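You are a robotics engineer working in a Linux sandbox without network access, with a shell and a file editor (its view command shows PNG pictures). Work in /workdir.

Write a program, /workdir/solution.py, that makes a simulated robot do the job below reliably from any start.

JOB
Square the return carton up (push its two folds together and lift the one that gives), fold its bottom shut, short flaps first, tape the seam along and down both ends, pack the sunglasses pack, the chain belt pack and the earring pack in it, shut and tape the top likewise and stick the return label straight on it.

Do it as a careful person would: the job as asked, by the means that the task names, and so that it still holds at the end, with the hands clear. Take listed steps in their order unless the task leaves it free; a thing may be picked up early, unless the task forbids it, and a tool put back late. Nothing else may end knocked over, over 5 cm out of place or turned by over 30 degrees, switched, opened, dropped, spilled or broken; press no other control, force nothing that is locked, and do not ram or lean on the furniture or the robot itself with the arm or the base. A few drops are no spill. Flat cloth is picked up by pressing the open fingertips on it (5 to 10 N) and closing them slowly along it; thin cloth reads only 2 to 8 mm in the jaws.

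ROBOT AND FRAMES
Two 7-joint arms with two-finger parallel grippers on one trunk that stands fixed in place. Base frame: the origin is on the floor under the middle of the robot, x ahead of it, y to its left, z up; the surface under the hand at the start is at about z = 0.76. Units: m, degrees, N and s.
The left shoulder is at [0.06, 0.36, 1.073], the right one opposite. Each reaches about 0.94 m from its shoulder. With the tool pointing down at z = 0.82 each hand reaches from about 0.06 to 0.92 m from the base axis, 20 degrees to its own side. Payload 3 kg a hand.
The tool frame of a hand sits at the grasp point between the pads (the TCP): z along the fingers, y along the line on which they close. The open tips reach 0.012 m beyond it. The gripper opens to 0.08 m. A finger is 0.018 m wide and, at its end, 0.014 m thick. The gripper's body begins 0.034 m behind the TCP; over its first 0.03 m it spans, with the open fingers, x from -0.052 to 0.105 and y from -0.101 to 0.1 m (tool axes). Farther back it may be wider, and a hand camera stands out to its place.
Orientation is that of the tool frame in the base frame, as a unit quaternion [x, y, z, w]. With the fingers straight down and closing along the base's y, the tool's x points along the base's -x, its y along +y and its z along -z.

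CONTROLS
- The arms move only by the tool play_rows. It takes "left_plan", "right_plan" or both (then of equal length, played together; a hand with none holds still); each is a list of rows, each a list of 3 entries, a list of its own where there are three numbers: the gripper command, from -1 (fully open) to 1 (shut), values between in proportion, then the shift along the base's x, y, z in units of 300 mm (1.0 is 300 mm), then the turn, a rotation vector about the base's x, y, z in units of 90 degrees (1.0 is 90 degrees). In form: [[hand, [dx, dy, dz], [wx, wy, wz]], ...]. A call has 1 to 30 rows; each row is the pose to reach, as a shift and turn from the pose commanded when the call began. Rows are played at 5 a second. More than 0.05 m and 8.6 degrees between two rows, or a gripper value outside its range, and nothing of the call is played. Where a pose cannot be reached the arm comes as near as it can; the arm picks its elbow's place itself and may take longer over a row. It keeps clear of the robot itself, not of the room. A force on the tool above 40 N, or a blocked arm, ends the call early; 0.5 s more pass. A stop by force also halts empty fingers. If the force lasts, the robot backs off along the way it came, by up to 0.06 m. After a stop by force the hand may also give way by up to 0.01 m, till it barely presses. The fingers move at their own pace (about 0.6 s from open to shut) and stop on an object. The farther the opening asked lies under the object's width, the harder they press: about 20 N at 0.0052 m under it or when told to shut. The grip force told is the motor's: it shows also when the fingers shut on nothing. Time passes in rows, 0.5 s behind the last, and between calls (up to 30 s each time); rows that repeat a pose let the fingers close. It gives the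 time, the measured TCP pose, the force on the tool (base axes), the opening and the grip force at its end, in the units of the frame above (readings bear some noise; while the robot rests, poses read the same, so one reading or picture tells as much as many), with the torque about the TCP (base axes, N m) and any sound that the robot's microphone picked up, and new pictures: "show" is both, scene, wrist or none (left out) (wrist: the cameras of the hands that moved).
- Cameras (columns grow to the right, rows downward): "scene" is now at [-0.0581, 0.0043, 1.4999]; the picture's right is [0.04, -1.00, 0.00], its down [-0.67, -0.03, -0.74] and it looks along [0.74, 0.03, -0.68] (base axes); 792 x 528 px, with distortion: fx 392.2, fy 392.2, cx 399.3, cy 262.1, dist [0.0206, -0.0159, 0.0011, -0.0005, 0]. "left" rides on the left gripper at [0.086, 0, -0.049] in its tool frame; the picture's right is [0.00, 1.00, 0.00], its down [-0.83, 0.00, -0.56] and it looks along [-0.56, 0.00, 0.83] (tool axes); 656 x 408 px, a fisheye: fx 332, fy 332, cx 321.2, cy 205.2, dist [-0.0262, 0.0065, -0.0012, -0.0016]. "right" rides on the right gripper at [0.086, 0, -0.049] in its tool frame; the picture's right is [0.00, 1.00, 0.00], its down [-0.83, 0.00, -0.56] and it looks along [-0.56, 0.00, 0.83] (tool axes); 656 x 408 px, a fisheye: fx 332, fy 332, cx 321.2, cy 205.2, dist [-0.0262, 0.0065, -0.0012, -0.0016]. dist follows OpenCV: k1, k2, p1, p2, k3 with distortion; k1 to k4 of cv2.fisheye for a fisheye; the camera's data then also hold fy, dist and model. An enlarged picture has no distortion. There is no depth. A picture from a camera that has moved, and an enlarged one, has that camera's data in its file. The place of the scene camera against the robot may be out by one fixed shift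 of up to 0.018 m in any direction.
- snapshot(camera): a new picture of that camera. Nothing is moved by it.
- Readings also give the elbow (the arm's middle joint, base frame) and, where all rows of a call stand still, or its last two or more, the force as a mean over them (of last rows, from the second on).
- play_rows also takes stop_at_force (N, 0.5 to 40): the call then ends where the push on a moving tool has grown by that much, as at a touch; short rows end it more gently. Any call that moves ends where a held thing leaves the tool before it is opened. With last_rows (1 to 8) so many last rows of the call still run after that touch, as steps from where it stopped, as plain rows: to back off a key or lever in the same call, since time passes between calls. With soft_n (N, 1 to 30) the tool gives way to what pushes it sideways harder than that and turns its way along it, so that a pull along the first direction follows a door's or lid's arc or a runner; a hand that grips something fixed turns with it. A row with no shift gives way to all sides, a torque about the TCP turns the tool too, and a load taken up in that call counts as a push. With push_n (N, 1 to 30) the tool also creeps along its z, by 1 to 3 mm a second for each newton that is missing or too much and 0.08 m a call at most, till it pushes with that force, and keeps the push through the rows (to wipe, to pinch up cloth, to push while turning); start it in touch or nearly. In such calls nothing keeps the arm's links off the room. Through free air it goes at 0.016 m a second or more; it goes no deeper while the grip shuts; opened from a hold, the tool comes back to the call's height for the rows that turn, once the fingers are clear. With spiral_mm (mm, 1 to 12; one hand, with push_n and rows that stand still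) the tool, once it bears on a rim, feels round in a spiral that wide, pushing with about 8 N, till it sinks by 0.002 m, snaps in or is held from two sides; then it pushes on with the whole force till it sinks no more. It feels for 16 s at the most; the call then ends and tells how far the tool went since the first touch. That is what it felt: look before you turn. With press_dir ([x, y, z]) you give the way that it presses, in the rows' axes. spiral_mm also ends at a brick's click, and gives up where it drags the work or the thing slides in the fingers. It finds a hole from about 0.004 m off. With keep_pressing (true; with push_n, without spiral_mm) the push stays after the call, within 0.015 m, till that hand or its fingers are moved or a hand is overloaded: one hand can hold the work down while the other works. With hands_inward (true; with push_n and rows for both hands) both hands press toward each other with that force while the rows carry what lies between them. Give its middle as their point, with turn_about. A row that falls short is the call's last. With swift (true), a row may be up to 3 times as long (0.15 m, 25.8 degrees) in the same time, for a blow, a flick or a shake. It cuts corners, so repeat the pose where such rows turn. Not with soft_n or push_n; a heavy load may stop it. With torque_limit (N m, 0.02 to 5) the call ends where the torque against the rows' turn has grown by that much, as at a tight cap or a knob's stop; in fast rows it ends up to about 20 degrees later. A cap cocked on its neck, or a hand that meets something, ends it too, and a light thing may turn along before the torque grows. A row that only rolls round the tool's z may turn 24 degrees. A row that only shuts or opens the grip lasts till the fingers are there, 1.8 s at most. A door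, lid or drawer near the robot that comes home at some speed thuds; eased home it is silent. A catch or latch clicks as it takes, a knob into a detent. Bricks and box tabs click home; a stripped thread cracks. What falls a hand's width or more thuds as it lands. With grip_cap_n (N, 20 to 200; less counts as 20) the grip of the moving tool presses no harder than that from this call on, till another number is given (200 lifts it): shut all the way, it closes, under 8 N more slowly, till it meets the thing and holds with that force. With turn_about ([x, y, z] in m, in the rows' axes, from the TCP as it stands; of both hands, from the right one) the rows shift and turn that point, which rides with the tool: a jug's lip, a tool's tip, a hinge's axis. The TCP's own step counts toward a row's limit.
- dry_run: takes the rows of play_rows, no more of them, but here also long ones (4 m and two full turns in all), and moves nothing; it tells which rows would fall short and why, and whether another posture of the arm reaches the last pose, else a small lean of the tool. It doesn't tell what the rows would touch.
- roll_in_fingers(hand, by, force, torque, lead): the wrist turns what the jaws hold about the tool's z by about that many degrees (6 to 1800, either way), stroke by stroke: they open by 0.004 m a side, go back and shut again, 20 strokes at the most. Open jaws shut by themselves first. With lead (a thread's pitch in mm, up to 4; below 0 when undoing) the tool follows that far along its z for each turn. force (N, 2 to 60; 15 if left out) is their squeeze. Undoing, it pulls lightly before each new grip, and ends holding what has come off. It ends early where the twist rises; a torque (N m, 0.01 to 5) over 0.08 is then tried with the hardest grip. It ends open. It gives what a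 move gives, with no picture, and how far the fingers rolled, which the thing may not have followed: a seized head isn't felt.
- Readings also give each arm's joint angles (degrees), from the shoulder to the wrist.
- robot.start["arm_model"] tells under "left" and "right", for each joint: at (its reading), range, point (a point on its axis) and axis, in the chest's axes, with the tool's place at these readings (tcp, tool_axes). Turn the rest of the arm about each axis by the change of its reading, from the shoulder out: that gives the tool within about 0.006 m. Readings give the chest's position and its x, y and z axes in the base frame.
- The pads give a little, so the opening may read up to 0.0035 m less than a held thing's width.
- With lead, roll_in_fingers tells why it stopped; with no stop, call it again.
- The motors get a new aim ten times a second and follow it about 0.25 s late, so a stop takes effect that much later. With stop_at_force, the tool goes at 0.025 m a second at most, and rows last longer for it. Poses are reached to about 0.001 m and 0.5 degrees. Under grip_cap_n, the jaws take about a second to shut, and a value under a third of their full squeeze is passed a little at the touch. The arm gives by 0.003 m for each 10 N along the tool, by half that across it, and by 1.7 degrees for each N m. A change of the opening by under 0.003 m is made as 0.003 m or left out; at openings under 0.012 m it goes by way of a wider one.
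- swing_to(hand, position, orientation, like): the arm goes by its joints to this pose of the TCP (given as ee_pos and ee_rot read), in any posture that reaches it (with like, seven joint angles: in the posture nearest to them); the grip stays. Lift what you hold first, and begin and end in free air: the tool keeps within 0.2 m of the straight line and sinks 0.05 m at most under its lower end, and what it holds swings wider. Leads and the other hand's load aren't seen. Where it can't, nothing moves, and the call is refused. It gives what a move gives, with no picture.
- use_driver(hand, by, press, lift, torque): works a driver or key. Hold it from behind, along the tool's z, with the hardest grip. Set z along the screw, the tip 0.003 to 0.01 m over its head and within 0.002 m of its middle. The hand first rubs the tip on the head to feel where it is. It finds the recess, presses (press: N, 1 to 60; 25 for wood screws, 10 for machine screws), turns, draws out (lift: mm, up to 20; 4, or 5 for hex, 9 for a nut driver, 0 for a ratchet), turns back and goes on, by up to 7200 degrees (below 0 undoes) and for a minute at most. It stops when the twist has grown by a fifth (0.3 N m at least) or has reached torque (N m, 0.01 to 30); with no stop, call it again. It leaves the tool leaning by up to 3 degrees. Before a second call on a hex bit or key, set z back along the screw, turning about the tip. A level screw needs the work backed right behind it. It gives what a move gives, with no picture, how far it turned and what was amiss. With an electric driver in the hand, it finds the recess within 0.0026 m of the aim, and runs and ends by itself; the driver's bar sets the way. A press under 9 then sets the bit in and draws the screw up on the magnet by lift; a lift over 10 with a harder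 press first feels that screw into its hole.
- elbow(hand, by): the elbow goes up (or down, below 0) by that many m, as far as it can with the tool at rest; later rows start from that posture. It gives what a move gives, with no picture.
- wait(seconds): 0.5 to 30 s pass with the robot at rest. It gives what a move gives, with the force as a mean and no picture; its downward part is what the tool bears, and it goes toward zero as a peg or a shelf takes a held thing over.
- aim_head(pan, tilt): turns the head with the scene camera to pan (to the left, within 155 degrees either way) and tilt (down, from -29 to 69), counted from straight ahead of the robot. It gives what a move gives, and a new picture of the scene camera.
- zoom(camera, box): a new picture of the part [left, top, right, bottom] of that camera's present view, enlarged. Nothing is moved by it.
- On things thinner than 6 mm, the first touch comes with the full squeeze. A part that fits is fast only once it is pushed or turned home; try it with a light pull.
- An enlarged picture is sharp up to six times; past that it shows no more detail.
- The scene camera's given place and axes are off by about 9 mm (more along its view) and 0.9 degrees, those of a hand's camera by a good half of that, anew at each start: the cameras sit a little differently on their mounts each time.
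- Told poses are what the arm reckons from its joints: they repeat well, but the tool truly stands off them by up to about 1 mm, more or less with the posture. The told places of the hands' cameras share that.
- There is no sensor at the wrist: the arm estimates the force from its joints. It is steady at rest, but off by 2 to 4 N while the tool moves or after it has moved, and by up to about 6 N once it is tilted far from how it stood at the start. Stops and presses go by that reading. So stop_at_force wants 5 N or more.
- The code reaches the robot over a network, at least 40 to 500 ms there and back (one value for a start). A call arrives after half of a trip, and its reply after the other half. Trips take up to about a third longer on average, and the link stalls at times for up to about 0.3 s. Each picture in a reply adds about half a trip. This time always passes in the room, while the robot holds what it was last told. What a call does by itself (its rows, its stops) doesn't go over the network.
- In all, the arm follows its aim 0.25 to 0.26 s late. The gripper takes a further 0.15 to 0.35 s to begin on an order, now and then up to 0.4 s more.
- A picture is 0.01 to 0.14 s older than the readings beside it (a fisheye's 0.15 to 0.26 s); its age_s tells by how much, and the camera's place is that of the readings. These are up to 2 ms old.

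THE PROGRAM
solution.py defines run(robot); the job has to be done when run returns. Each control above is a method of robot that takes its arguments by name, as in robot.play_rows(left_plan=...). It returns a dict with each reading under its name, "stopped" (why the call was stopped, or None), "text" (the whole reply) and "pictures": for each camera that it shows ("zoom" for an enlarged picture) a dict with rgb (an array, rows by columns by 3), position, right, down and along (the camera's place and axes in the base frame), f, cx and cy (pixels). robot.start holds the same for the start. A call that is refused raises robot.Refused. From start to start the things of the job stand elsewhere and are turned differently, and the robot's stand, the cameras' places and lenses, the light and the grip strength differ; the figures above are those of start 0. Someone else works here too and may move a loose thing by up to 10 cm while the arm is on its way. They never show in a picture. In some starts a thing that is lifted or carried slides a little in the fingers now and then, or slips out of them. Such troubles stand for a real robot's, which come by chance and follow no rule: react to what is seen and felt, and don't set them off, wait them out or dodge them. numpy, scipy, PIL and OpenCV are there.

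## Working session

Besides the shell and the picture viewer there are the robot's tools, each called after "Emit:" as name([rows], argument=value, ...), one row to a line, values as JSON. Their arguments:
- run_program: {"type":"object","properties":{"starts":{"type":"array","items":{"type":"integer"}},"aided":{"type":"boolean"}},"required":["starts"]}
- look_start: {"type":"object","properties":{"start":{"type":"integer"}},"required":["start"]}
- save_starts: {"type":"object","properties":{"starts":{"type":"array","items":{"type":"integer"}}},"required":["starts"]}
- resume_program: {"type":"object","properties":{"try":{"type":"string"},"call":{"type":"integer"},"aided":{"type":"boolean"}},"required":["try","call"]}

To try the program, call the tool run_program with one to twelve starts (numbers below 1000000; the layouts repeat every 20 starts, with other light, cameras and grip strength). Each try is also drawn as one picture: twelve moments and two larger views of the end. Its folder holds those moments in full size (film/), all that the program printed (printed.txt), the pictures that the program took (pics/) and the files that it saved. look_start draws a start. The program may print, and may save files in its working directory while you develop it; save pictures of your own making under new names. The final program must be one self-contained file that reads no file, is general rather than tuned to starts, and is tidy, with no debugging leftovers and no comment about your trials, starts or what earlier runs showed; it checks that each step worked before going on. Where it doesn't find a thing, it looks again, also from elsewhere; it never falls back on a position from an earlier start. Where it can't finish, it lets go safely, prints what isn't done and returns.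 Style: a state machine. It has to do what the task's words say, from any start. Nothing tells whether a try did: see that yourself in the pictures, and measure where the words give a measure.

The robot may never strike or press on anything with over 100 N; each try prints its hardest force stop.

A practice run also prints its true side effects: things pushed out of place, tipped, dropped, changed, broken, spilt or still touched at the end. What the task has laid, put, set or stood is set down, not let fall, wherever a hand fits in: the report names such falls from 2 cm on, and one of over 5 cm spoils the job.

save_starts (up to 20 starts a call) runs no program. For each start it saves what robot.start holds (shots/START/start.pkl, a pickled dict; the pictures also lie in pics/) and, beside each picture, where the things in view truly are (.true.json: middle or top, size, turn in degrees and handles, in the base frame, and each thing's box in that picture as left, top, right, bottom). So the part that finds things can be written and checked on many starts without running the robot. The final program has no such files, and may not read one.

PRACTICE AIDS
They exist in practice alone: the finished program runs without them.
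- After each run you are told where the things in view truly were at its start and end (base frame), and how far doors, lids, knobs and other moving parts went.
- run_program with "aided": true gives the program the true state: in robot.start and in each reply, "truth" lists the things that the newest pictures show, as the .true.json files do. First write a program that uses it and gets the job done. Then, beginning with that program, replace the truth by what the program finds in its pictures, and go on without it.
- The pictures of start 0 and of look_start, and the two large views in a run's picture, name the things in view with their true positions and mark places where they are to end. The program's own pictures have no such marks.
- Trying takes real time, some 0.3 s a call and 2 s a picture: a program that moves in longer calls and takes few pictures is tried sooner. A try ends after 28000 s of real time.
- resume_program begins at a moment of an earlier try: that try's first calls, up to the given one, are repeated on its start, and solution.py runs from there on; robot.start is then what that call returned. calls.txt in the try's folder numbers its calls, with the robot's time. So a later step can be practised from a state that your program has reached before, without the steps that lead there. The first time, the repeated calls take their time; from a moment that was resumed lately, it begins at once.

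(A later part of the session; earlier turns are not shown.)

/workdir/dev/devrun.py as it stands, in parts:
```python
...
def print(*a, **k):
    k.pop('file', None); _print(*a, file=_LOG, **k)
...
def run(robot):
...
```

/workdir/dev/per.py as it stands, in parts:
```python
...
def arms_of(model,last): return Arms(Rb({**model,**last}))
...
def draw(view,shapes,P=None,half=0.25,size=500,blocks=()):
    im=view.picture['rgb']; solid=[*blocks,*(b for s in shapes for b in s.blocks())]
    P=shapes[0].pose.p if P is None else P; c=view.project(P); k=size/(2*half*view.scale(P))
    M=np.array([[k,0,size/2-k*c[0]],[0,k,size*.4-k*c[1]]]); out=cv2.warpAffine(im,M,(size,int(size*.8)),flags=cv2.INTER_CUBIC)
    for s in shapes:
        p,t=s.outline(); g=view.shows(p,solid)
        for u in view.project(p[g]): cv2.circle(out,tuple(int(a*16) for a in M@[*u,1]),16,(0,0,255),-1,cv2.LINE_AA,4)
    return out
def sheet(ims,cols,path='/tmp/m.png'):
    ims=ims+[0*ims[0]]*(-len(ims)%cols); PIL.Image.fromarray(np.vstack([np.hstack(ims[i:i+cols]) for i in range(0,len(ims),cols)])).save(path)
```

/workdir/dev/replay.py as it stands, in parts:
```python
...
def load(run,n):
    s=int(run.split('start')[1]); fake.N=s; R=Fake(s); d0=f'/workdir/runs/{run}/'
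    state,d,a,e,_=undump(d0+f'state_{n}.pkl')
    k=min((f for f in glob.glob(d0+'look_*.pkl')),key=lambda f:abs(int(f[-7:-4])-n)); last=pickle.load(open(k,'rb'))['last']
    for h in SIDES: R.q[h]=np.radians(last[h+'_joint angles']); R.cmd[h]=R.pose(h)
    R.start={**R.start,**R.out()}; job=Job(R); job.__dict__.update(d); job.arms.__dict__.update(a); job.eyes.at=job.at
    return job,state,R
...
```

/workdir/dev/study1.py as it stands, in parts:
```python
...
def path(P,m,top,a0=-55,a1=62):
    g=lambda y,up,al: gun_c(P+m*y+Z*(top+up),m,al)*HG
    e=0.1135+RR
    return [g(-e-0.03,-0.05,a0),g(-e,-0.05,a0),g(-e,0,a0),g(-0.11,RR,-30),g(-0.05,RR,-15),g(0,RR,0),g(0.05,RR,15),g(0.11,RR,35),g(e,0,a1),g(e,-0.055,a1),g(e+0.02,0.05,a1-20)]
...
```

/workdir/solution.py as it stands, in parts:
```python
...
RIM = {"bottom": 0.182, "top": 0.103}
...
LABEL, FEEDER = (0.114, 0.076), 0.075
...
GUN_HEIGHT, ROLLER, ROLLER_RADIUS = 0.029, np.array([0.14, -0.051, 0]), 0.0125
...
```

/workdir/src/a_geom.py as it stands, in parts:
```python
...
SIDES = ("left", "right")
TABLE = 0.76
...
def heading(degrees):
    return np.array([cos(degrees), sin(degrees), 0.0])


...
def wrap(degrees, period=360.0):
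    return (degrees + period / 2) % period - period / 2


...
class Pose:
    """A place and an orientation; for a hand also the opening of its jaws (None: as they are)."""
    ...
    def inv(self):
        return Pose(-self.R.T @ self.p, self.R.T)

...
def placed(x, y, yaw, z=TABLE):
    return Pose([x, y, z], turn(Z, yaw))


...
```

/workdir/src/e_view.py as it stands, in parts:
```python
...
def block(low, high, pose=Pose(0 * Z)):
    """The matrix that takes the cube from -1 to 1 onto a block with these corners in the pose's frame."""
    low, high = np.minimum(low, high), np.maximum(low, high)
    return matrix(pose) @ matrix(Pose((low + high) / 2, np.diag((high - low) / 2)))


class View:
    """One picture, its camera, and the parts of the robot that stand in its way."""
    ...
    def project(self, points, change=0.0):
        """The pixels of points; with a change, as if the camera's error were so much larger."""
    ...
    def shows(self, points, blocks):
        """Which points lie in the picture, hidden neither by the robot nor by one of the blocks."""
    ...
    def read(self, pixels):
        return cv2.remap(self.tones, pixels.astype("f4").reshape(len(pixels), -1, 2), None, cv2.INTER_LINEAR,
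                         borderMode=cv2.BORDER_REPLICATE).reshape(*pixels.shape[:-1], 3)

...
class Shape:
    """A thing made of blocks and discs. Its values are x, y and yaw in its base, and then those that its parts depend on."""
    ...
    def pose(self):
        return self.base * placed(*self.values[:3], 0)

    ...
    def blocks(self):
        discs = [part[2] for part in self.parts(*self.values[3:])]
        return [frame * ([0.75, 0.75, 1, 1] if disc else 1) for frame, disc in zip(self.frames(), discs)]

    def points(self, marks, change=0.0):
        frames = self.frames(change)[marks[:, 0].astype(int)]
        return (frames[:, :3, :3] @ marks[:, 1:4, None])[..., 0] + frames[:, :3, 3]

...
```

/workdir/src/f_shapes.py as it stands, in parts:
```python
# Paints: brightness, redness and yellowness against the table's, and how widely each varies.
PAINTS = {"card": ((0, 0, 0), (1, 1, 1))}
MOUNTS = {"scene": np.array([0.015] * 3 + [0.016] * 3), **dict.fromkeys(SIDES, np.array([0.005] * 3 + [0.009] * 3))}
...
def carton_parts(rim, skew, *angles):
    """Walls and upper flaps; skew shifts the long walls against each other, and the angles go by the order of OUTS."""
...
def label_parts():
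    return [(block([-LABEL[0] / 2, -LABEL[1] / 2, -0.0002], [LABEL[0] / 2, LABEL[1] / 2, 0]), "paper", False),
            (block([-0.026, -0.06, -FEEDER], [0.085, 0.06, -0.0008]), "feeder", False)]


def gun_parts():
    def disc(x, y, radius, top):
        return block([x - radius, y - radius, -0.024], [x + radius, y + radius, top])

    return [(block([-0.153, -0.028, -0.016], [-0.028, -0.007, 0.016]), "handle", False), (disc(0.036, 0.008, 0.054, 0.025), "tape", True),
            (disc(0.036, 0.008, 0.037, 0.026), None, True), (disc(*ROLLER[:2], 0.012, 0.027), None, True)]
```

View /workdir/start0/pics/000_scene.png

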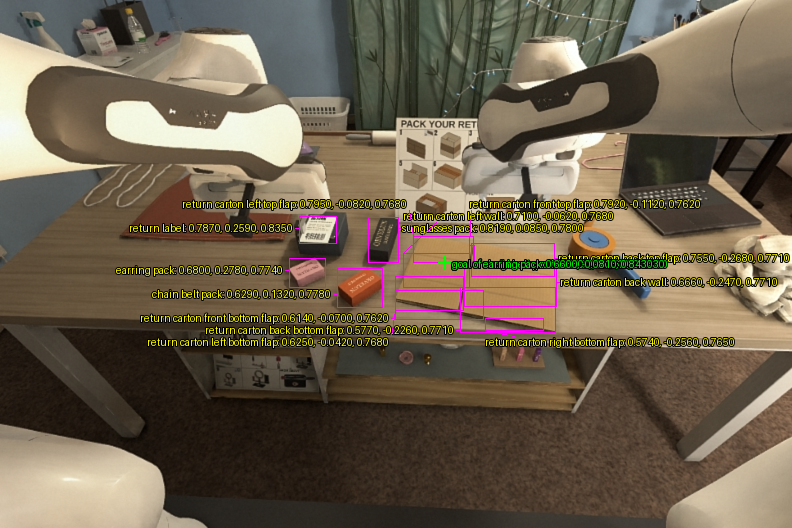

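```bash
cd /workdir && cat runs/053_start13/pics/004_scene.json | head -c 900; echo; cat runs/053_start13/pics/005_left.json | head -c 900; echo; ls runs/053_start13/pics | wc -l; export OMP_NUM_THREADS=1; python3 - <<'E'
import pickle,glob,os
for d in sorted(glob.glob('runs/0[45][0-9]_start*')):
    L=sorted(glob.glob(d+'/look_*.pkl'))
    if L: print(d,len(L),len(glob.glob(d+'/pics/*.png')))
for f in sorted(glob.glob('runs/053_start13/look_*.pkl')):
    l=pickle.load(open(f,'rb')); print(l['n'],l['name'][:6],l['state'][:7],l['end'][0],end=' | ')
print(list(l['truth'].keys())); print(l['truth']['return carton']); print([v for k,v in l['truth'].items() if 'flap' in k][0]); print(list(l['last']))
E
sed -n 1,12p runs/053_start13/calls.txt | cut -c1-150
```

```text
{"position": [-0.0659, 0.0019, 1.4883], "right": [0.019, -0.9998, 0.0], "down": [-0.7544, -0.0144, -0.6562], "along": [0.6561, 0.0125, -0.7546], "f": 383.9, "cx": 399.3, "cy": 262.1, "fy": 383.9, "dist": [0.0206, -0.0159, 0.0011, -0.0005, 0], "model": "radial", "age_s": 0.102}
{"position": [0.3826, 0.4172, 1.3199], "right": [-0.172, 0.985, 0.0036], "down": [0.8157, 0.1403, 0.5612], "along": [0.5523, 0.0995, -0.8277], "f": 332.0, "cx": 321.2, "cy": 205.2, "fy": 332.0, "dist": [-0.0262, 0.0065, -0.0012, -0.0016], "model": "fisheye", "age_s": 0.217}
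376
runs/043_start4 1 12
runs/044_start0 15 56
runs/044_start13 15 56
runs/044_start3 3 18
runs/044_start4 11 43
runs/045_start0 5 18
runs/046_start0 2 8
runs/048_start0 2 26
runs/048_start13 2 26
runs/048_start4 2 29
runs/049_start0 1 28
runs/049_start13 1 28
runs/049_start4 1 28
runs/050_start0 23 77
runs/051_start3 1 15
runs/052_start0 1 4
runs/053_start13 54 188
runs/053_start17 56 194
runs/053_start9 67 227
runs/056_start0 1 20
runs/056_start13 1 20
runs/056_start17 1 20
runs/056_start3 1 20
runs/056_start4 1 20
runs/056_start9 1 20
6 gun survey b | 20 flat c make_ro b | 27 flat c make_ro b | 41 flat c square b | 51 carton square b | 58 carton fold_sh b | 64 carton fold_sh b | 72 carton fold_lo b | 95 carton fold_lo b | 101 carton fold_lo b | 109 carton fold_lo b | 114 carton tape b | 123 gun tape b | 131 carton tape b | 151 carton tape b | 159 carton tape b | 166 carton tape b | 174 carton tape b | 182 carton tape b | 191 gun tape b | 199 carton tape b | 219 carton flip b | 228 carton flip t | 235 carton spread t | 241 carton spread t | 250 carton spread t | 256 carton spread t | 262 sungla pack t | 269 sungla pack t | 275 sungla pack t | 286 carton pack t | 294 carton pack t | 301 chain  pack t | 312 carton pack t | 320 carton pack t | 325 earrin pack t | 335 carton pack t | 343 carton pack t | 352 carton fold_sh t | 358 carton fold_sh t | 367 carton fold_lo t | 390 carton fold_lo t | 397 carton fold_lo t | 405 carton fold_lo t | 412 carton tape t | 422 gun tape t | 430 carton tape t | 452 carton tape t | 460 carton tape t | 467 carton tape t | 475 carton tape t | 484 carton tape t | 493 gun tape t | 501 carton tape t | ['return carton', 'sunglasses pack', 'inside', 'chain belt pack', 'earring pack', 'return label', 'left top flap', 'blue tape gun', 'left wall', 'front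 top flap', 'back top flap', 'left bottom flap', 'back wall', 'front bottom flap', 'right top flap', 'back bottom flap']
{'name': 'return carton', 'centre': [0.654, -0.109, 0.812], 'size': [0.22, 0.101, 0.004], 'yaw': -71.0, 'tilt': 90, 'foot_top_z': [0.762, 0.863]}
{'name': 'return carton left top flap', 'centre': [0.553, -0.069, 0.859], 'handles': [[0.564, -0.1, 0.859]], 'moves': 'turns', 'axis': [0.94, 0.33, 0.0], 'pivot': [0.54, -0.031, 0.859], 'now': 90.0, 'shut_open': [90.0, 0.0]}
['stopped', 'time', 'left_ee_pos', 'left_ee_rot', 'left_ft_force', 'left_ft_torque', 'left_opening', 'left_gripper_force', 'left_joint angles', 'left_elbow', 'right_ee_pos', 'right_ee_rot', 'right_ft_force', 'right_ft_torque', 'right_opening', 'right_gripper_force', 'right_joint angles', 'right_elbow', 'chest position', 'chest axes', 'head pan, tilt', 'arm_model', 'scene', 'taken', 'left_mean force', 'right_mean force', "left joints allow a turn about the tool's z of", "right joints allow a turn about the tool's z of", '3.42 times; it has an f, cx and cy of its own', '3.36 times; it has an f, cx and cy of its own', '3.38 times; it has an f, cx and cy of its own', '3.18 times; it has an f, cx and cy of its own', '3.14 times; it has an f, cx and cy of its own', '3.12 times; it has an f, cx and cy of its own', '4.45 times; it has an f, cx and cy of its own', 'heard', '3.16 times; it has an f, cx and cy of its own', '4.81 times; it has an f, cx and cy of its own', '4.90 times; it has an f, cx and cy of its own', '4.20 times; it has an f, cx and cy of its own', '4.16 times; it has an f, cx and cy of its own']
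1 2.1 s swing_to
2 4.0 s swing_to
3 4.4 s snapshot
4 4.9 s snapshot
5 5.4 s snapshot
6 5.9 s snapshot
7 6.4 s snapshot
8 6.9 s snapshot
9 7.4 s snapshot
10 7.9 s snapshot
11 8.4 s snapshot
12 11.8 s swing_to
```

```bash
cd /workdir && ls runs/053_start13/pics | grep png | sed -n 14,30p | tr '\n' ' '; cat > dev/data.py <<'E'
"""recorded looks: (pictures, readings, truth)"""
import sys; sys.path.insert(0,'/workdir/dev')
from per import *
CAL=pickle.load(open('/workdir/dev/cal.pkl','rb'))
def pic(path):
    d=json.load(open(path[:-4]+'.json')); d={k:np.array(v) if isinstance(v,list) else v for k,v in d.items()}
    d['rgb']=np.array(PIL.Image.open(path).convert('RGB')); return d
def looks(run):
    T={}; d=f'/workdir/runs/{run}'
    for f in sorted(glob.glob(d+'/look_*.pkl')):
        l=pickle.load(open(f,'rb')); T.update(l['truth']); n=l['n']
        fs={'scene':f'{d}/pics/{n-2:03d}_zoom.png','left':f'{d}/pics/{n-1:03d}_left.png','right':f'{d}/pics/{n:03d}_right.png'}
        if l['was'] is None or not all(map(os.path.exists,fs.values())): continue
        l['files']=fs; l['T']=dict(T); l['start']=int(run.split('start')[1]); l['run']=run
        yield l
def views_of(l):
    A=arms_of({},l['last']); err=CAL[l['start']][0]
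    return A,[View(pic(f),c,A,err[c].copy()) for c,f in l['files'].items()]
def carton_truth(l):
    T=l['T']; c=T['return carton']; was=Pose(*l['was']); new=l['truth']
    n=heading(c['yaw']+90); s=1 if n[:2]@(was.p-c['centre'])[:2]>0 else -1
    ws=[np.array(T[k]['centre']) for k in ('back wall','left wall','right wall') if k in new]
    if ws: s=1 if n[:2]@(ws[0]-c['centre'])[:2]>0 else -1
    P=np.array(c['centre'])+0.08175*heading(c['yaw']+s*T['left wall']['now'])
    b=placed(P[0],P[1],was.yaw+wrap(c['yaw']-was.yaw,180)); ang=[np.nan]*4
    for k,t in new.items():
        if k.endswith(l['end']+' flap'):
            v=b.inv()*t['pivot']; ang[(0 if v[0]>0 else 1) if abs(v[0])/.11>abs(v[1])/.08 else (2 if v[1]>0 else 3)]=t['now']
    return [*b.p[:2],b.yaw,T['left wall']['now'],*ang],'return carton' in new
if __name__=='__main__':
    for l in looks(sys.argv[1]):
        if l['name']=='carton':
            t,ok=carton_truth(l); was=Pose(*l['was']); print(l['n'],l['state'],l['end'][0],ok,np.round((np.array(t[:2])-was.p[:2])*1000),round(t[2]),round(wrap(t[2]-was.yaw)),np.round(t[3:]))
E
export OMP_NUM_THREADS=1; python3 dev/data.py 053_start9
```

```text
021_left.png 022_right.png 029_zoom.png 030_left.png 031_right.png 047_zoom.png 048_left.png 049_right.png 061_zoom.png 062_left.png 063_right.png 070_zoom.png 071_left.png 072_right.png 077_zoom.png 078_left.png 079_right.png 429 fold_short t True [0. 0.] 70 0 [ 90. -44. -46. -34. -36.]
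441 fold_long t True [0. 0.] 70 0 [ 90.  56.  56. -34. -36.]
535 tape t True [2. 1.] 17 -3 [90. 90. 90. 90. 90.]
578 tape t True [0. 0.] 110 0 [90. 90. 90. 90. 90.]
```

```bash
cd /workdir && python3 - <<'E'
s=open('dev/data.py').read()
a=s.index("    T={}; d=f'"); b=s.index("def views_of")
s=s[:a]+'''    T={}; d=f'/workdir/runs/{run}'
    ns=[n for n in range(2000) if all(os.path.exists(f'{d}/pics/{n+k:03d}_{c}.png') for k,c in enumerate(('zoom','left','right')))]
    for f in sorted(glob.glob(d+'/look_*.pkl')):
        l=pickle.load(open(f,'rb')); T.update(l['truth'])
        if l['was'] is None: continue
        n=ns.pop(0); fs={'scene':f'{d}/pics/{n:03d}_zoom.png','left':f'{d}/pics/{n+1:03d}_left.png','right':f'{d}/pics/{n+2:03d}_right.png'}
        for h in SIDES: assert abs(np.linalg.norm(np.array(json.load(open(fs[h][:-4]+'.json'))['position'])-l['last'][h+'_ee_pos'])-0.099)<0.003,(run,n)
        l['files']=fs; l['T']=dict(T); l['start']=int(run.split('start')[1]); l['run']=run
        yield l
'''+s[b:]
open('dev/data.py','w').write(s)
E
export OMP_NUM_THREADS=1; python3 dev/data.py 053_start9
```

```text
46 square b True [-13.  -0.] 71 -3 [88. -0. -0. -0.  0.]
60 fold_short b True [0. 0.] 71 0 [88. -0. -0. -0.  0.]
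66 fold_short b True [ 1. -1.] 70 -1 [88. 57. 56. -0.  0.]
74 fold_long b True [0. 0.] 70 0 [88. 57. 56. -0.  0.]
96 fold_long b True [-2.  0.] 66 -4 [90. 86. 86. 42. 42.]
102 fold_long b True [0. 0.] 66 0 [90. 86. 86. 42. 42.]
110 fold_long b True [-1.  0.] 112 0 [90. 86. 86. 40. 40.]
116 tape b True [0. 0.] 112 0 [90. 86. 86. 40. 40.]
134 tape b True [0. 0.] 112 0 [90. 90. 90. 90. 90.]
153 tape b True [0. 0.] 112 0 [90. 90. 90. 90. 90.]
161 tape b True [-0. -1.] 18 -2 [90. 90. 90. 90. 90.]
168 tape b True [0. 0.] 18 0 [90. 90. 90. 90. 90.]
176 tape b True [-0. -0.] 110 -2 [90. 90. 90. 90. 90.]
184 tape b True [0. 0.] 110 0 [90. 90. 90. 90. 90.]
201 tape b True [1. 0.] 110 0 [90. 90. 90. 90. 90.]
221 flip b True [0. 1.] 110 0 [90. 90. 90. 90. 90.]
230 flip t True [4. 1.] 71 -1 [90. -0.  1.  1. -0.]
237 spread t True [0. 0.] 71 0 [90. -0.  1.  1. -0.]
243 spread t True [0. 1.] 71 0 [ 90. -46. -46.   1.  -0.]
251 spread t True [0. 0.] 71 0 [ 90. -46. -46.   1.  -0.]
257 spread t True [-4.  3.] 71 0 [ 90. -46. -46. -34. -36.]
345 pack t True [-17. -35.] 70 -1 [ 90. -40. -46. -34. -36.]
350 pack t True [0. 0.] 70 0 [ 90. -40. -46. -34. -36.]
358 pack t True [0. 0.] 70 0 [ 90. -44. -46. -34. -36.]
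376 pack t True [0. 0.] 70 0 [ 90. -44. -46. -34. -36.]
384 pack t True [0. 0.] 70 0 [ 90. -44. -46. -34. -36.]
415 pack t True [0. 0.] 70 0 [ 90. -44. -46. -34. -36.]
423 pack t True [0. 0.] 70 0 [ 90. -44. -46. -34. -36.]
429 fold_short t True [0. 0.] 70 0 [ 90. -44. -46. -34. -36.]
435 fold_short t True [-1.  0.] 70 0 [ 90.  56.  56. -34. -36.]
441 fold_long t True [0. 0.] 70 0 [ 90.  56.  56. -34. -36.]
464 fold_long t True [-0. -0.] 69 -1 [90. 86. 86. 41. 42.]
471 fold_long t True [0. 0.] 69 0 [90. 86. 86. 41. 42.]
479 fold_long t True [ 0. -0.] 112 0 [90. 86. 86. 41. 41.]
486 tape t True [0. 0.] 112 0 [90. 86. 86. 41. 41.]
505 tape t True [0. 1.] 112 0 [90. 90. 90. 90. 90.]
527 tape t True [0. 1.] 112 0 [90. 90. 90. 90. 90.]
535 tape t True [2. 1.] 17 -3 [90. 90. 90. 90. 90.]
545 tape t True [0. 0.] 17 0 [90. 90. 90. 90. 90.]
553 tape t True [1. 0.] 110 -2 [90. 90. 90. 90. 90.]
561 tape t True [0. 0.] 110 0 [90. 90. 90. 90. 90.]
578 tape t True [0. 0.] 110 0 [90. 90. 90. 90. 90.]
```

```bash
cd /workdir && python3 - <<'E'
s=open('src/f_shapes.py').read()
s=s.replace('''PAINTS = {"card": ((0, 0, 0), (1, 1, 1))}''','''PAINTS = {"card": ((-0.05, 0.16, 0.42), (0.5, 0.09, 0.17)), "paper": ((0.3, -0.25, -0.4), (0.35, 0.13, 0.25)),
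          "feeder": ((-0.7, -0.2, -0.45), (0.5, 0.13, 0.2)), "handle": ((-0.5, -0.58, -1.0), (0.5, 0.3, 0.45)),
          "tape": ((0.05, 0.33, 0.9), (0.4, 0.18, 0.4)), "sunglasses": ((-1.0, -0.08, -0.2), (0.5, 0.11, 0.18)),
          "chain belt": ((-0.45, 0.95, 0.95), (0.5, 0.28, 0.4)), "earring": ((-0.1, 0.32, -0.14), (0.45, 0.15, 0.16))}''')
s=s.replace("block([-0.026, -0.06, -FEEDER], [0.085, 0.06, -0.0008])","block([-0.024, -0.0587, -FEEDER], [0.082, 0.0587, -0.0008])")
s=s.replace('''(block([-0.153, -0.028, -0.016], [-0.028, -0.007, 0.016]), "handle", False), (disc(0.036, 0.008, 0.054, 0.025), "tape", True),
            (disc(0.036, 0.008, 0.037, 0.026), None, True), (disc(*ROLLER[:2], 0.012, 0.027), None, True)]''','''(block([-0.152, -0.0275, -0.012], [-0.024, -0.007, 0.0147]), "handle", False),
            (disc(0.0363, 0.0095, 0.0542, 0.0252), "tape", True), (disc(0.0363, 0.0095, 0.0364, 0.0256), None, True),
            (disc(0.14, -0.05, 0.0114, 0.0273), None, True)]''')
open('src/f_shapes.py','w').write(s)
E
cat > /tmp/t1.py <<'E'
import sys; sys.path.insert(0,'/workdir/dev')
from data import *
ims=[]
for l in looks(sys.argv[1]):
    if l['name']!='carton': continue
    t,ok=carton_truth(l); was=Pose(*l['was']); A,V=views_of(l); t=np.array(t); t[3]=0; t[4:]=np.nan_to_num(t[4:],nan=60)
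    rim=RIM[l['end']]
    s=Shape(lambda *a:carton_parts(rim,*a),[*was.p[:2],was.yaw,0,*t[4:]+np.array([4,-4,4,-4])*(t[4:]<88)],(.01,.01,4,2,8,8,8,8),Pose(Z*TABLE))
    t0=time.time(); r=fit([s],V,[],(.006,.004,.003,.002,.0015,.001))
    print(l['n'],l['state'][:7],l['end'][0],f'{time.time()-t0:.2f}s {r[0]:.2f}',((s.values-t)*[1000,1000,1,1,1,1,1,1]).round(0),(r[1]*[1000,1000,1,1,1,1,1,1]).round(1)[[0,1,2,4,5,6,7]])
    if l['n'] in eval(sys.argv[2]): ims+=[draw(v,[s],s.pose.p+Z*rim*.7,.22,420) for v in V]
sheet(ims,3)
E
export OMP_NUM_THREADS=1; python3 /tmp/t1.py 053_start9 "(46,96,153,358)"
```

```text
46 square b 0.15s 0.39 [ 5.  0.  1.  2.  1. -1.  0.  2.] [0.3 0.3 0.2 0.4 0.3 0.5 0.5]
60 fold_sh b 0.14s 0.49 [ 1. -0.  0.  2.  0. -2. -0.  1.] [0.2 0.2 0.1 0.3 0.3 0.4 0.3]
66 fold_sh b 0.14s 0.52 [ 0.  0.  0.  2.  2. -0. -1.  1.] [0.2 0.2 0.1 0.4 0.3 0.4 0.3]
74 fold_lo b 0.13s 0.57 [ 0.  0.  1.  2. -0.  0. -0.  0.] [0.3 0.2 0.1 0.3 0.4 0.4 0.3]
96 fold_lo b 0.13s 0.52 [-0. -0.  1. -0. -1. -0.  0. -0.] [0.2 0.2 0.1 0.4 0.5 0.3 0.3]
102 fold_lo b 0.14s 0.56 [ 0. -0.  0. -1.  1.  1.  0. -0.] [0.2 0.2 0.1 0.5 0.5 0.3 0.2]
110 fold_lo b 0.13s 0.55 [ 1. -1.  0.  1.  1. -0.  0. -0.] [0.2 0.2 0.1 0.6 0.5 0.3 0.2]
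116 tape b 0.13s 0.56 [ 1. -2.  0.  1. -1. -0.  0. -1.] [0.2 0.2 0.1 0.4 0.4 0.3 0.2]
134 tape b 0.10s 0.56 [ 1. -1.  1.  1. -4.  2. -1.  0.] [0.3 0.2 0.2 0.7 7.7 0.5 0.5]
153 tape b 0.14s 0.44 [-0. -0.  0.  0. -6.  0. -1. -1.] [0.2 0.2 0.1 0.6 7.6 0.5 0.5]
161 tape b 0.14s 0.45 [-0. -1. -0. -1. -5. -0. -1. -1.] [0.2 0.2 0.2 1.1 7.7 0.5 0.5]
168 tape b 0.15s 0.45 [-0. -1.  0.  0.  1.  2. -2. -2.] [0.2 0.2 0.1 7.9 7.7 0.5 0.4]
176 tape b 0.13s 0.53 [-0. -1.  0.  1. -2. -1. -1. -1.] [0.2 0.2 0.1 7.4 7.6 0.5 0.7]
184 tape b 0.12s 0.47 [-0. -0.  0.  1. -1. -9. -2. -1.] [0.2 0.2 0.1 7.7 0.5 0.6 0.7]
201 tape b 0.08s 0.45 [-0. -1.  0.  1. -1. -8. -1. -0.] [0.3 0.3 0.2 7.9 0.6 1.  1. ]
221 flip b 0.10s 0.43 [-0. -1. -0.  0. -8. -7. -1. -1.] [0.2 0.2 0.2 1.  0.8 0.8 0.9]
230 flip t 0.11s 0.48 [ 1. -1.  1.  0.  0. -0. -0. -0.] [0.3 0.2 0.1 0.3 0.2 0.3 0.3]
237 spread t 0.12s 0.52 [ 2. -0.  0. -1.  1. -1. -1.  1.] [0.2 0.2 0.1 0.3 0.3 0.4 0.4]
243 spread t 0.13s 0.51 [ 0. -0.  0. -0. -0. -0.  0. -0.] [0.2 0.2 0.1 0.5 0.3 0.4 0.4]
251 spread t 0.13s 0.45 [-0. -1.  0. -0.  1.  0.  1.  0.] [0.2 0.2 0.1 0.7 0.4 0.5 0.5]
257 spread t 0.13s 0.47 [ 0. -1.  0. -0.  1.  0.  2. -1.] [0.2 0.2 0.1 0.7 0.4 0.3 0.3]
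345 pack t 0.12s 0.21 [13. 37. -0. -1.  7.  3.  1. -1.] [0.3 0.5 0.2 1.  0.7 0.3 1.2]
350 pack t 0.12s 0.49 [-1. -2.  0.  0.  1. -0.  1. -1.] [0.2 0.2 0.1 0.5 0.4 0.3 0.9]
358 pack t 0.12s 0.54 [-0. -1. -0.  0.  1. -0.  0. -0.] [0.2 0.2 0.1 0.5 0.4 0.3 0.9]
376 pack t 0.11s 0.50 [ 0. -2.  0.  0.  0. -0. -0. -1.] [0.2 0.2 0.1 0.4 0.5 0.3 2.1]
384 pack t 0.11s 0.55 [ 0. -2.  0.  0.  0. -1. -0. -4.] [0.2 0.2 0.1 0.4 0.5 0.3 2. ]
415 pack t 0.12s 0.54 [ 1. -2. -0.  0.  0. -1. -0. -6.] [0.2 0.2 0.1 0.4 0.5 0.3 2.4]
423 pack t 0.11s 0.59 [ 0. -2. -0.  0.  0. -0. -0. -5.] [0.2 0.2 0.1 0.4 0.5 0.3 2.3]
429 fold_sh t 0.14s 0.60 [-0. -2. -0. -0. -0.  1.  0.  0.] [0.2 0.2 0.1 0.3 0.3 0.2 0.8]
435 fold_sh t 0.13s 0.62 [ 1. -2. -0. -0.  0. -0.  1. -0.] [0.2 0.1 0.1 0.3 0.3 0.3 1. ]
441 fold_lo t 0.12s 0.67 [-0. -2.  0.  0. -0.  0.  1. -0.] [0.2 0.2 0.1 0.3 0.3 0.3 0.3]
464 fold_lo t 0.13s 0.56 [-0. -1.  1.  0.  0. -1. -0.  0.] [0.2 0.2 0.1 0.4 0.5 0.3 0.2]
471 fold_lo t 0.12s 0.59 [ 0. -1.  0. -0.  1.  1.  0.  0.] [0.2 0.2 0.1 0.5 0.5 0.3 0.2]
479 fold_lo t 0.12s 0.60 [ 1. -1.  0. -0.  0. -0.  0. -0.] [0.2 0.2 0.1 0.6 0.5 0.3 0.2]
486 tape t 0.13s 0.57 [ 1. -1.  0.  0. -1. -0. -0. -0.] [0.2 0.2 0.1 0.5 0.4 0.3 0.2]
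505 tape t 0.10s 0.62 [ 1. -2.  0.  0. -1. -1. -0.  0.] [0.3 0.2 0.2 1.3 1.3 0.5 0.5]
527 tape t 0.13s 0.47 [ 0. -2.  0.  0. -6.  0. -1. -1.] [0.2 0.2 0.1 0.6 7.6 0.5 0.6]
535 tape t 0.12s 0.46 [ 0. -1.  0. -1. -4.  1. -1. -0.] [0.2 0.3 0.2 1.9 7.8 0.5 0.5]
545 tape t 0.12s 0.47 [ 0. -1.  0. -0.  1.  0. -2. -2.] [0.2 0.2 0.1 7.8 7.7 0.5 0.4]
553 tape t 0.12s 0.52 [-0. -1.  0.  1. -2. -0. -2. -1.] [0.2 0.2 0.1 7.4 7.5 0.6 0.6]
561 tape t 0.12s 0.47 [  0.  -0.   0.  -0.  -1. -10.  -2.  -2.] [0.2 0.2 0.2 7.7 0.5 0.7 0.7]
578 tape t 0.09s 0.43 [ 1. -1.  0. -0.  1. -9. -1. -1.] [0.3 0.3 0.2 7.9 0.7 1.2 1.2]
```

View /tmp/m.png

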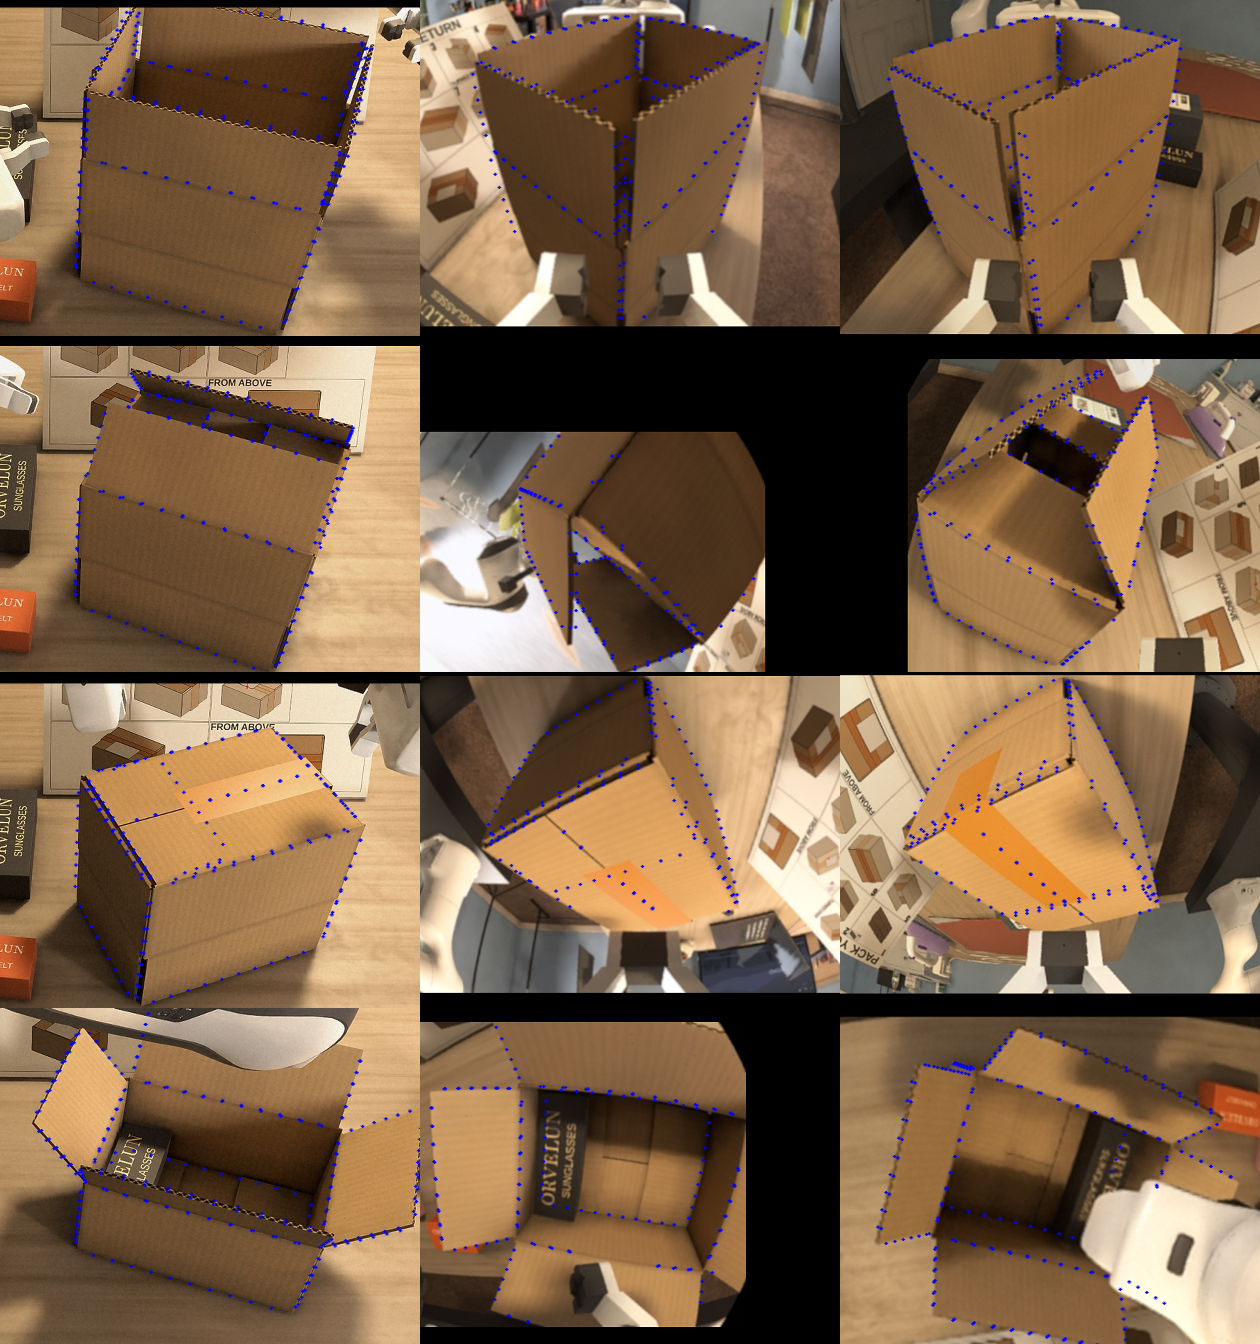

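```bash
cd /workdir && cat > /tmp/t2.py <<'E'
import sys; sys.path.insert(0,'/workdir/dev')
from data import *
G=np.array([[x,y,TABLE] for x in np.arange(.4,.86,.02) for y in np.arange(-.6,.4,.02)])
for run in ('053_start9','053_start13','053_start17','050_start0'):
    tab={c:[] for c in MOUNTS}; card={c:[] for c in MOUNTS}
    for l in list(looks(run))[::2]:
        if l['name']!='carton': continue
        t,ok=carton_truth(l); A,V=views_of(l); t=np.array(t); t[3]=0; t[4:]=np.nan_to_num(t[4:],nan=60); rim=RIM[l['end']]
        s=Shape(lambda *a:carton_parts(rim,*a),t,(.01,.01,4,2,8,8,8,8),Pose(Z*TABLE))
        g=G[G[:,0]>t[0]-.1]
        for v in V:
            k=v.shows(g,s.blocks())
            if k.sum()>60: tab[v.camera].append(np.median(v.read(v.project(g[k])),0))
            p=s.points(s.spots); k=v.shows(p,s.blocks())
            if k.sum(): card[v.camera]+=list(v.read(v.project(p[k])))
    for c in tab:
        m=np.median(tab[c],0); print(run,c,len(tab[c]),np.percentile(tab[c],(10,50,90),axis=0).T.ravel(),'card',(np.percentile(card[c],(10,50,90),axis=0)-m).T.ravel())
E
export OMP_NUM_THREADS=1; python3 /tmp/t2.py; ls runs/044_start0/film runs/044_start4/film | head -30; grep -h -i "gun" runs/04[4-7]*/printed.txt runs/052*/printed.txt 2>/dev/null | head
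```

```text
053_start9 scene 20 [4.85 4.96 5.02 0.38 0.4  0.42 0.76 0.79 0.83] card [-1.19 -0.43  0.06  0.1   0.17  0.3   0.2   0.31  0.52]
053_start9 left 15 [4.64 4.95 5.1  0.39 0.41 0.44 0.72 0.78 0.83] card [-1.24 -0.44  0.08  0.    0.16  0.26 -0.04  0.32  0.49]
053_start9 right 19 [4.61 4.79 4.97 0.39 0.44 0.46 0.81 0.89 0.96] card [-0.7  -0.07  0.27  0.07  0.14  0.23  0.13  0.31  0.46]
runs/044_start0/film:
00_0s.png
01_6s.png
02_7s.png
03_26s.png
04_46s.png
05_66s.png
06_96s.png
07_119s.png
08_144s.png
09_174s.png
10_209s.png
11_245s.png

runs/044_start4/film:
00_0s.png
01_7s.png
02_9s.png
03_30s.png
04_49s.png
05_69s.png
06_92s.png
07_112s.png
08_133s.png
09_158s.png
10_190s.png
11_217s.pngTraceback (most recent call last):
  File "/tmp/t2.py", line 6, in <module>
    for l in list(looks(run))[::2]:
             ~~~~^^^^^^^^^^^^
  File "/workdir/dev/data.py", line 15, in looks
    for h in SIDES: assert abs(np.linalg.norm(np.array(json.load(open(fs[h][:-4]+'.json'))['position'])-l['last'][h+'_ee_pos'])-0.099)<0.003,(run,n)
                           ^^^^^^^^^^^^^^^^^^^^^^^^^^^^^^^^^^^^^^^^^^^^^^^^^^^^^^^^^^^^^^^^^^^^^^^^^^^^^^^^^^^^^^^^^^^^^^^^^^^^^^^^^^^^^^^^^
AssertionError: ('053_start13', 132)
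```

```bash
cd /workdir && python3 - <<'E'
s=open('dev/data.py').read()
a=s.index("        n=ns.pop(0)"); b=s.index("        l['files']")
s=s[:a]+'''        def match(n): return all(abs(np.linalg.norm(np.array(json.load(open(f'{d}/pics/{n+1+k:03d}_{h}.json'))['position'])-(Pose(l['last'][h+'_ee_pos'],Rot.from_quat(l['last'][h+'_ee_rot']).as_matrix())*[0.086,0,-0.049])))<0.004 for k,h in enumerate(SIDES))
        ok=[n for n in ns if n>=l['n']-2 and match(n)]
        if not ok: continue
        n=ok[0]; fs={'scene':f'{d}/pics/{n:03d}_zoom.png','left':f'{d}/pics/{n+1:03d}_left.png','right':f'{d}/pics/{n+2:03d}_right.png'}
'''+s[b:]
open('dev/data.py','w').write(s)
E
export OMP_NUM_THREADS=1; python3 /tmp/t2.py; python3 - <<'E'
import sys; sys.path.insert(0,'/workdir/dev')
from per import *
ims=[]
for r in ('044_start0','044_start4','046_start0','047_start0','047_start4','052_start0'):
    fs=sorted(glob.glob(f'/workdir/runs/{r}/film/*.png'))
    if fs: print(r,fs[-1],PIL.Image.open(fs[-1]).size); ims.append(np.array(PIL.Image.open(fs[-1]).convert('RGB').resize((600,450))))
sheet(ims,2)
E
```

```text
053_start9 scene 20 [4.85 4.96 5.02 0.38 0.4  0.42 0.76 0.79 0.84] card [-1.19 -0.44  0.06  0.1   0.17  0.3   0.2   0.31  0.54]
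053_start9 left 15 [4.64 4.95 5.09 0.39 0.41 0.44 0.72 0.78 0.83] card [-1.24 -0.44  0.08  0.    0.16  0.26 -0.04  0.32  0.49]
053_start9 right 19 [4.57 4.78 4.97 0.39 0.44 0.47 0.81 0.89 0.96] card [-0.64 -0.06  0.28  0.07  0.14  0.23  0.12  0.3   0.47]
053_start13 scene 19 [4.73 4.79 4.86 0.41 0.42 0.44 0.78 0.82 0.87] card [-1.08 -0.28  0.14  0.08  0.15  0.26  0.17  0.26  0.48]
053_start13 left 16 [4.61 4.93 5.03 0.41 0.42 0.47 0.77 0.82 0.91] card [-1.16 -0.37  0.2   0.01  0.15  0.31  0.    0.3   0.53]
053_start13 right 17 [4.54 4.84 5.04 0.38 0.42 0.45 0.69 0.82 0.85] card [-0.89 -0.12  0.21  0.05  0.12  0.23  0.06  0.22  0.44]
053_start17 scene 18 [4.69 4.84 4.89 0.35 0.36 0.37 0.69 0.72 0.75] card [-1.05 -0.34  0.1   0.09  0.17  0.26  0.13  0.33  0.46]
053_start17 left 14 [4.66 4.94 5.05 0.38 0.39 0.43 0.74 0.75 0.79] card [-1.09 -0.42  0.04  0.08  0.18  0.3   0.1   0.36  0.52]
053_start17 right 15 [4.61 4.77 5.03 0.32 0.35 0.38 0.67 0.72 0.77] card [-0.84 -0.08  0.16  0.11  0.15  0.26  0.17  0.32  0.46]
050_start0 scene 9 [4.72 4.75 4.78 0.29 0.32 0.33 0.62 0.66 0.68] card [-0.99 -0.2   0.16  0.09  0.16  0.28  0.23  0.34  0.49]
050_start0 left 7 [4.47 4.59 4.84 0.33 0.33 0.41 0.63 0.63 0.72] card [-0.74 -0.03  0.27  0.1   0.19  0.31  0.2   0.36  0.55]
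050_start0 right 7 [4.54 4.63 4.78 0.25 0.28 0.31 0.57 0.6  0.64] card [-0.69 -0.06  0.21  0.12  0.15  0.22  0.25  0.35  0.46]
044_start0 /workdir/runs/044_start0/film/11_245s.png (640, 400)
044_start4 /workdir/runs/044_start4/film/11_217s.png (640, 400)
046_start0 /workdir/runs/046_start0/film/11_183s.png (640, 400)
047_start0 /workdir/runs/047_start0/film/11_267s.png (640, 400)
052_start0 /workdir/runs/052_start0/film/11_362s.png (640, 400)
```

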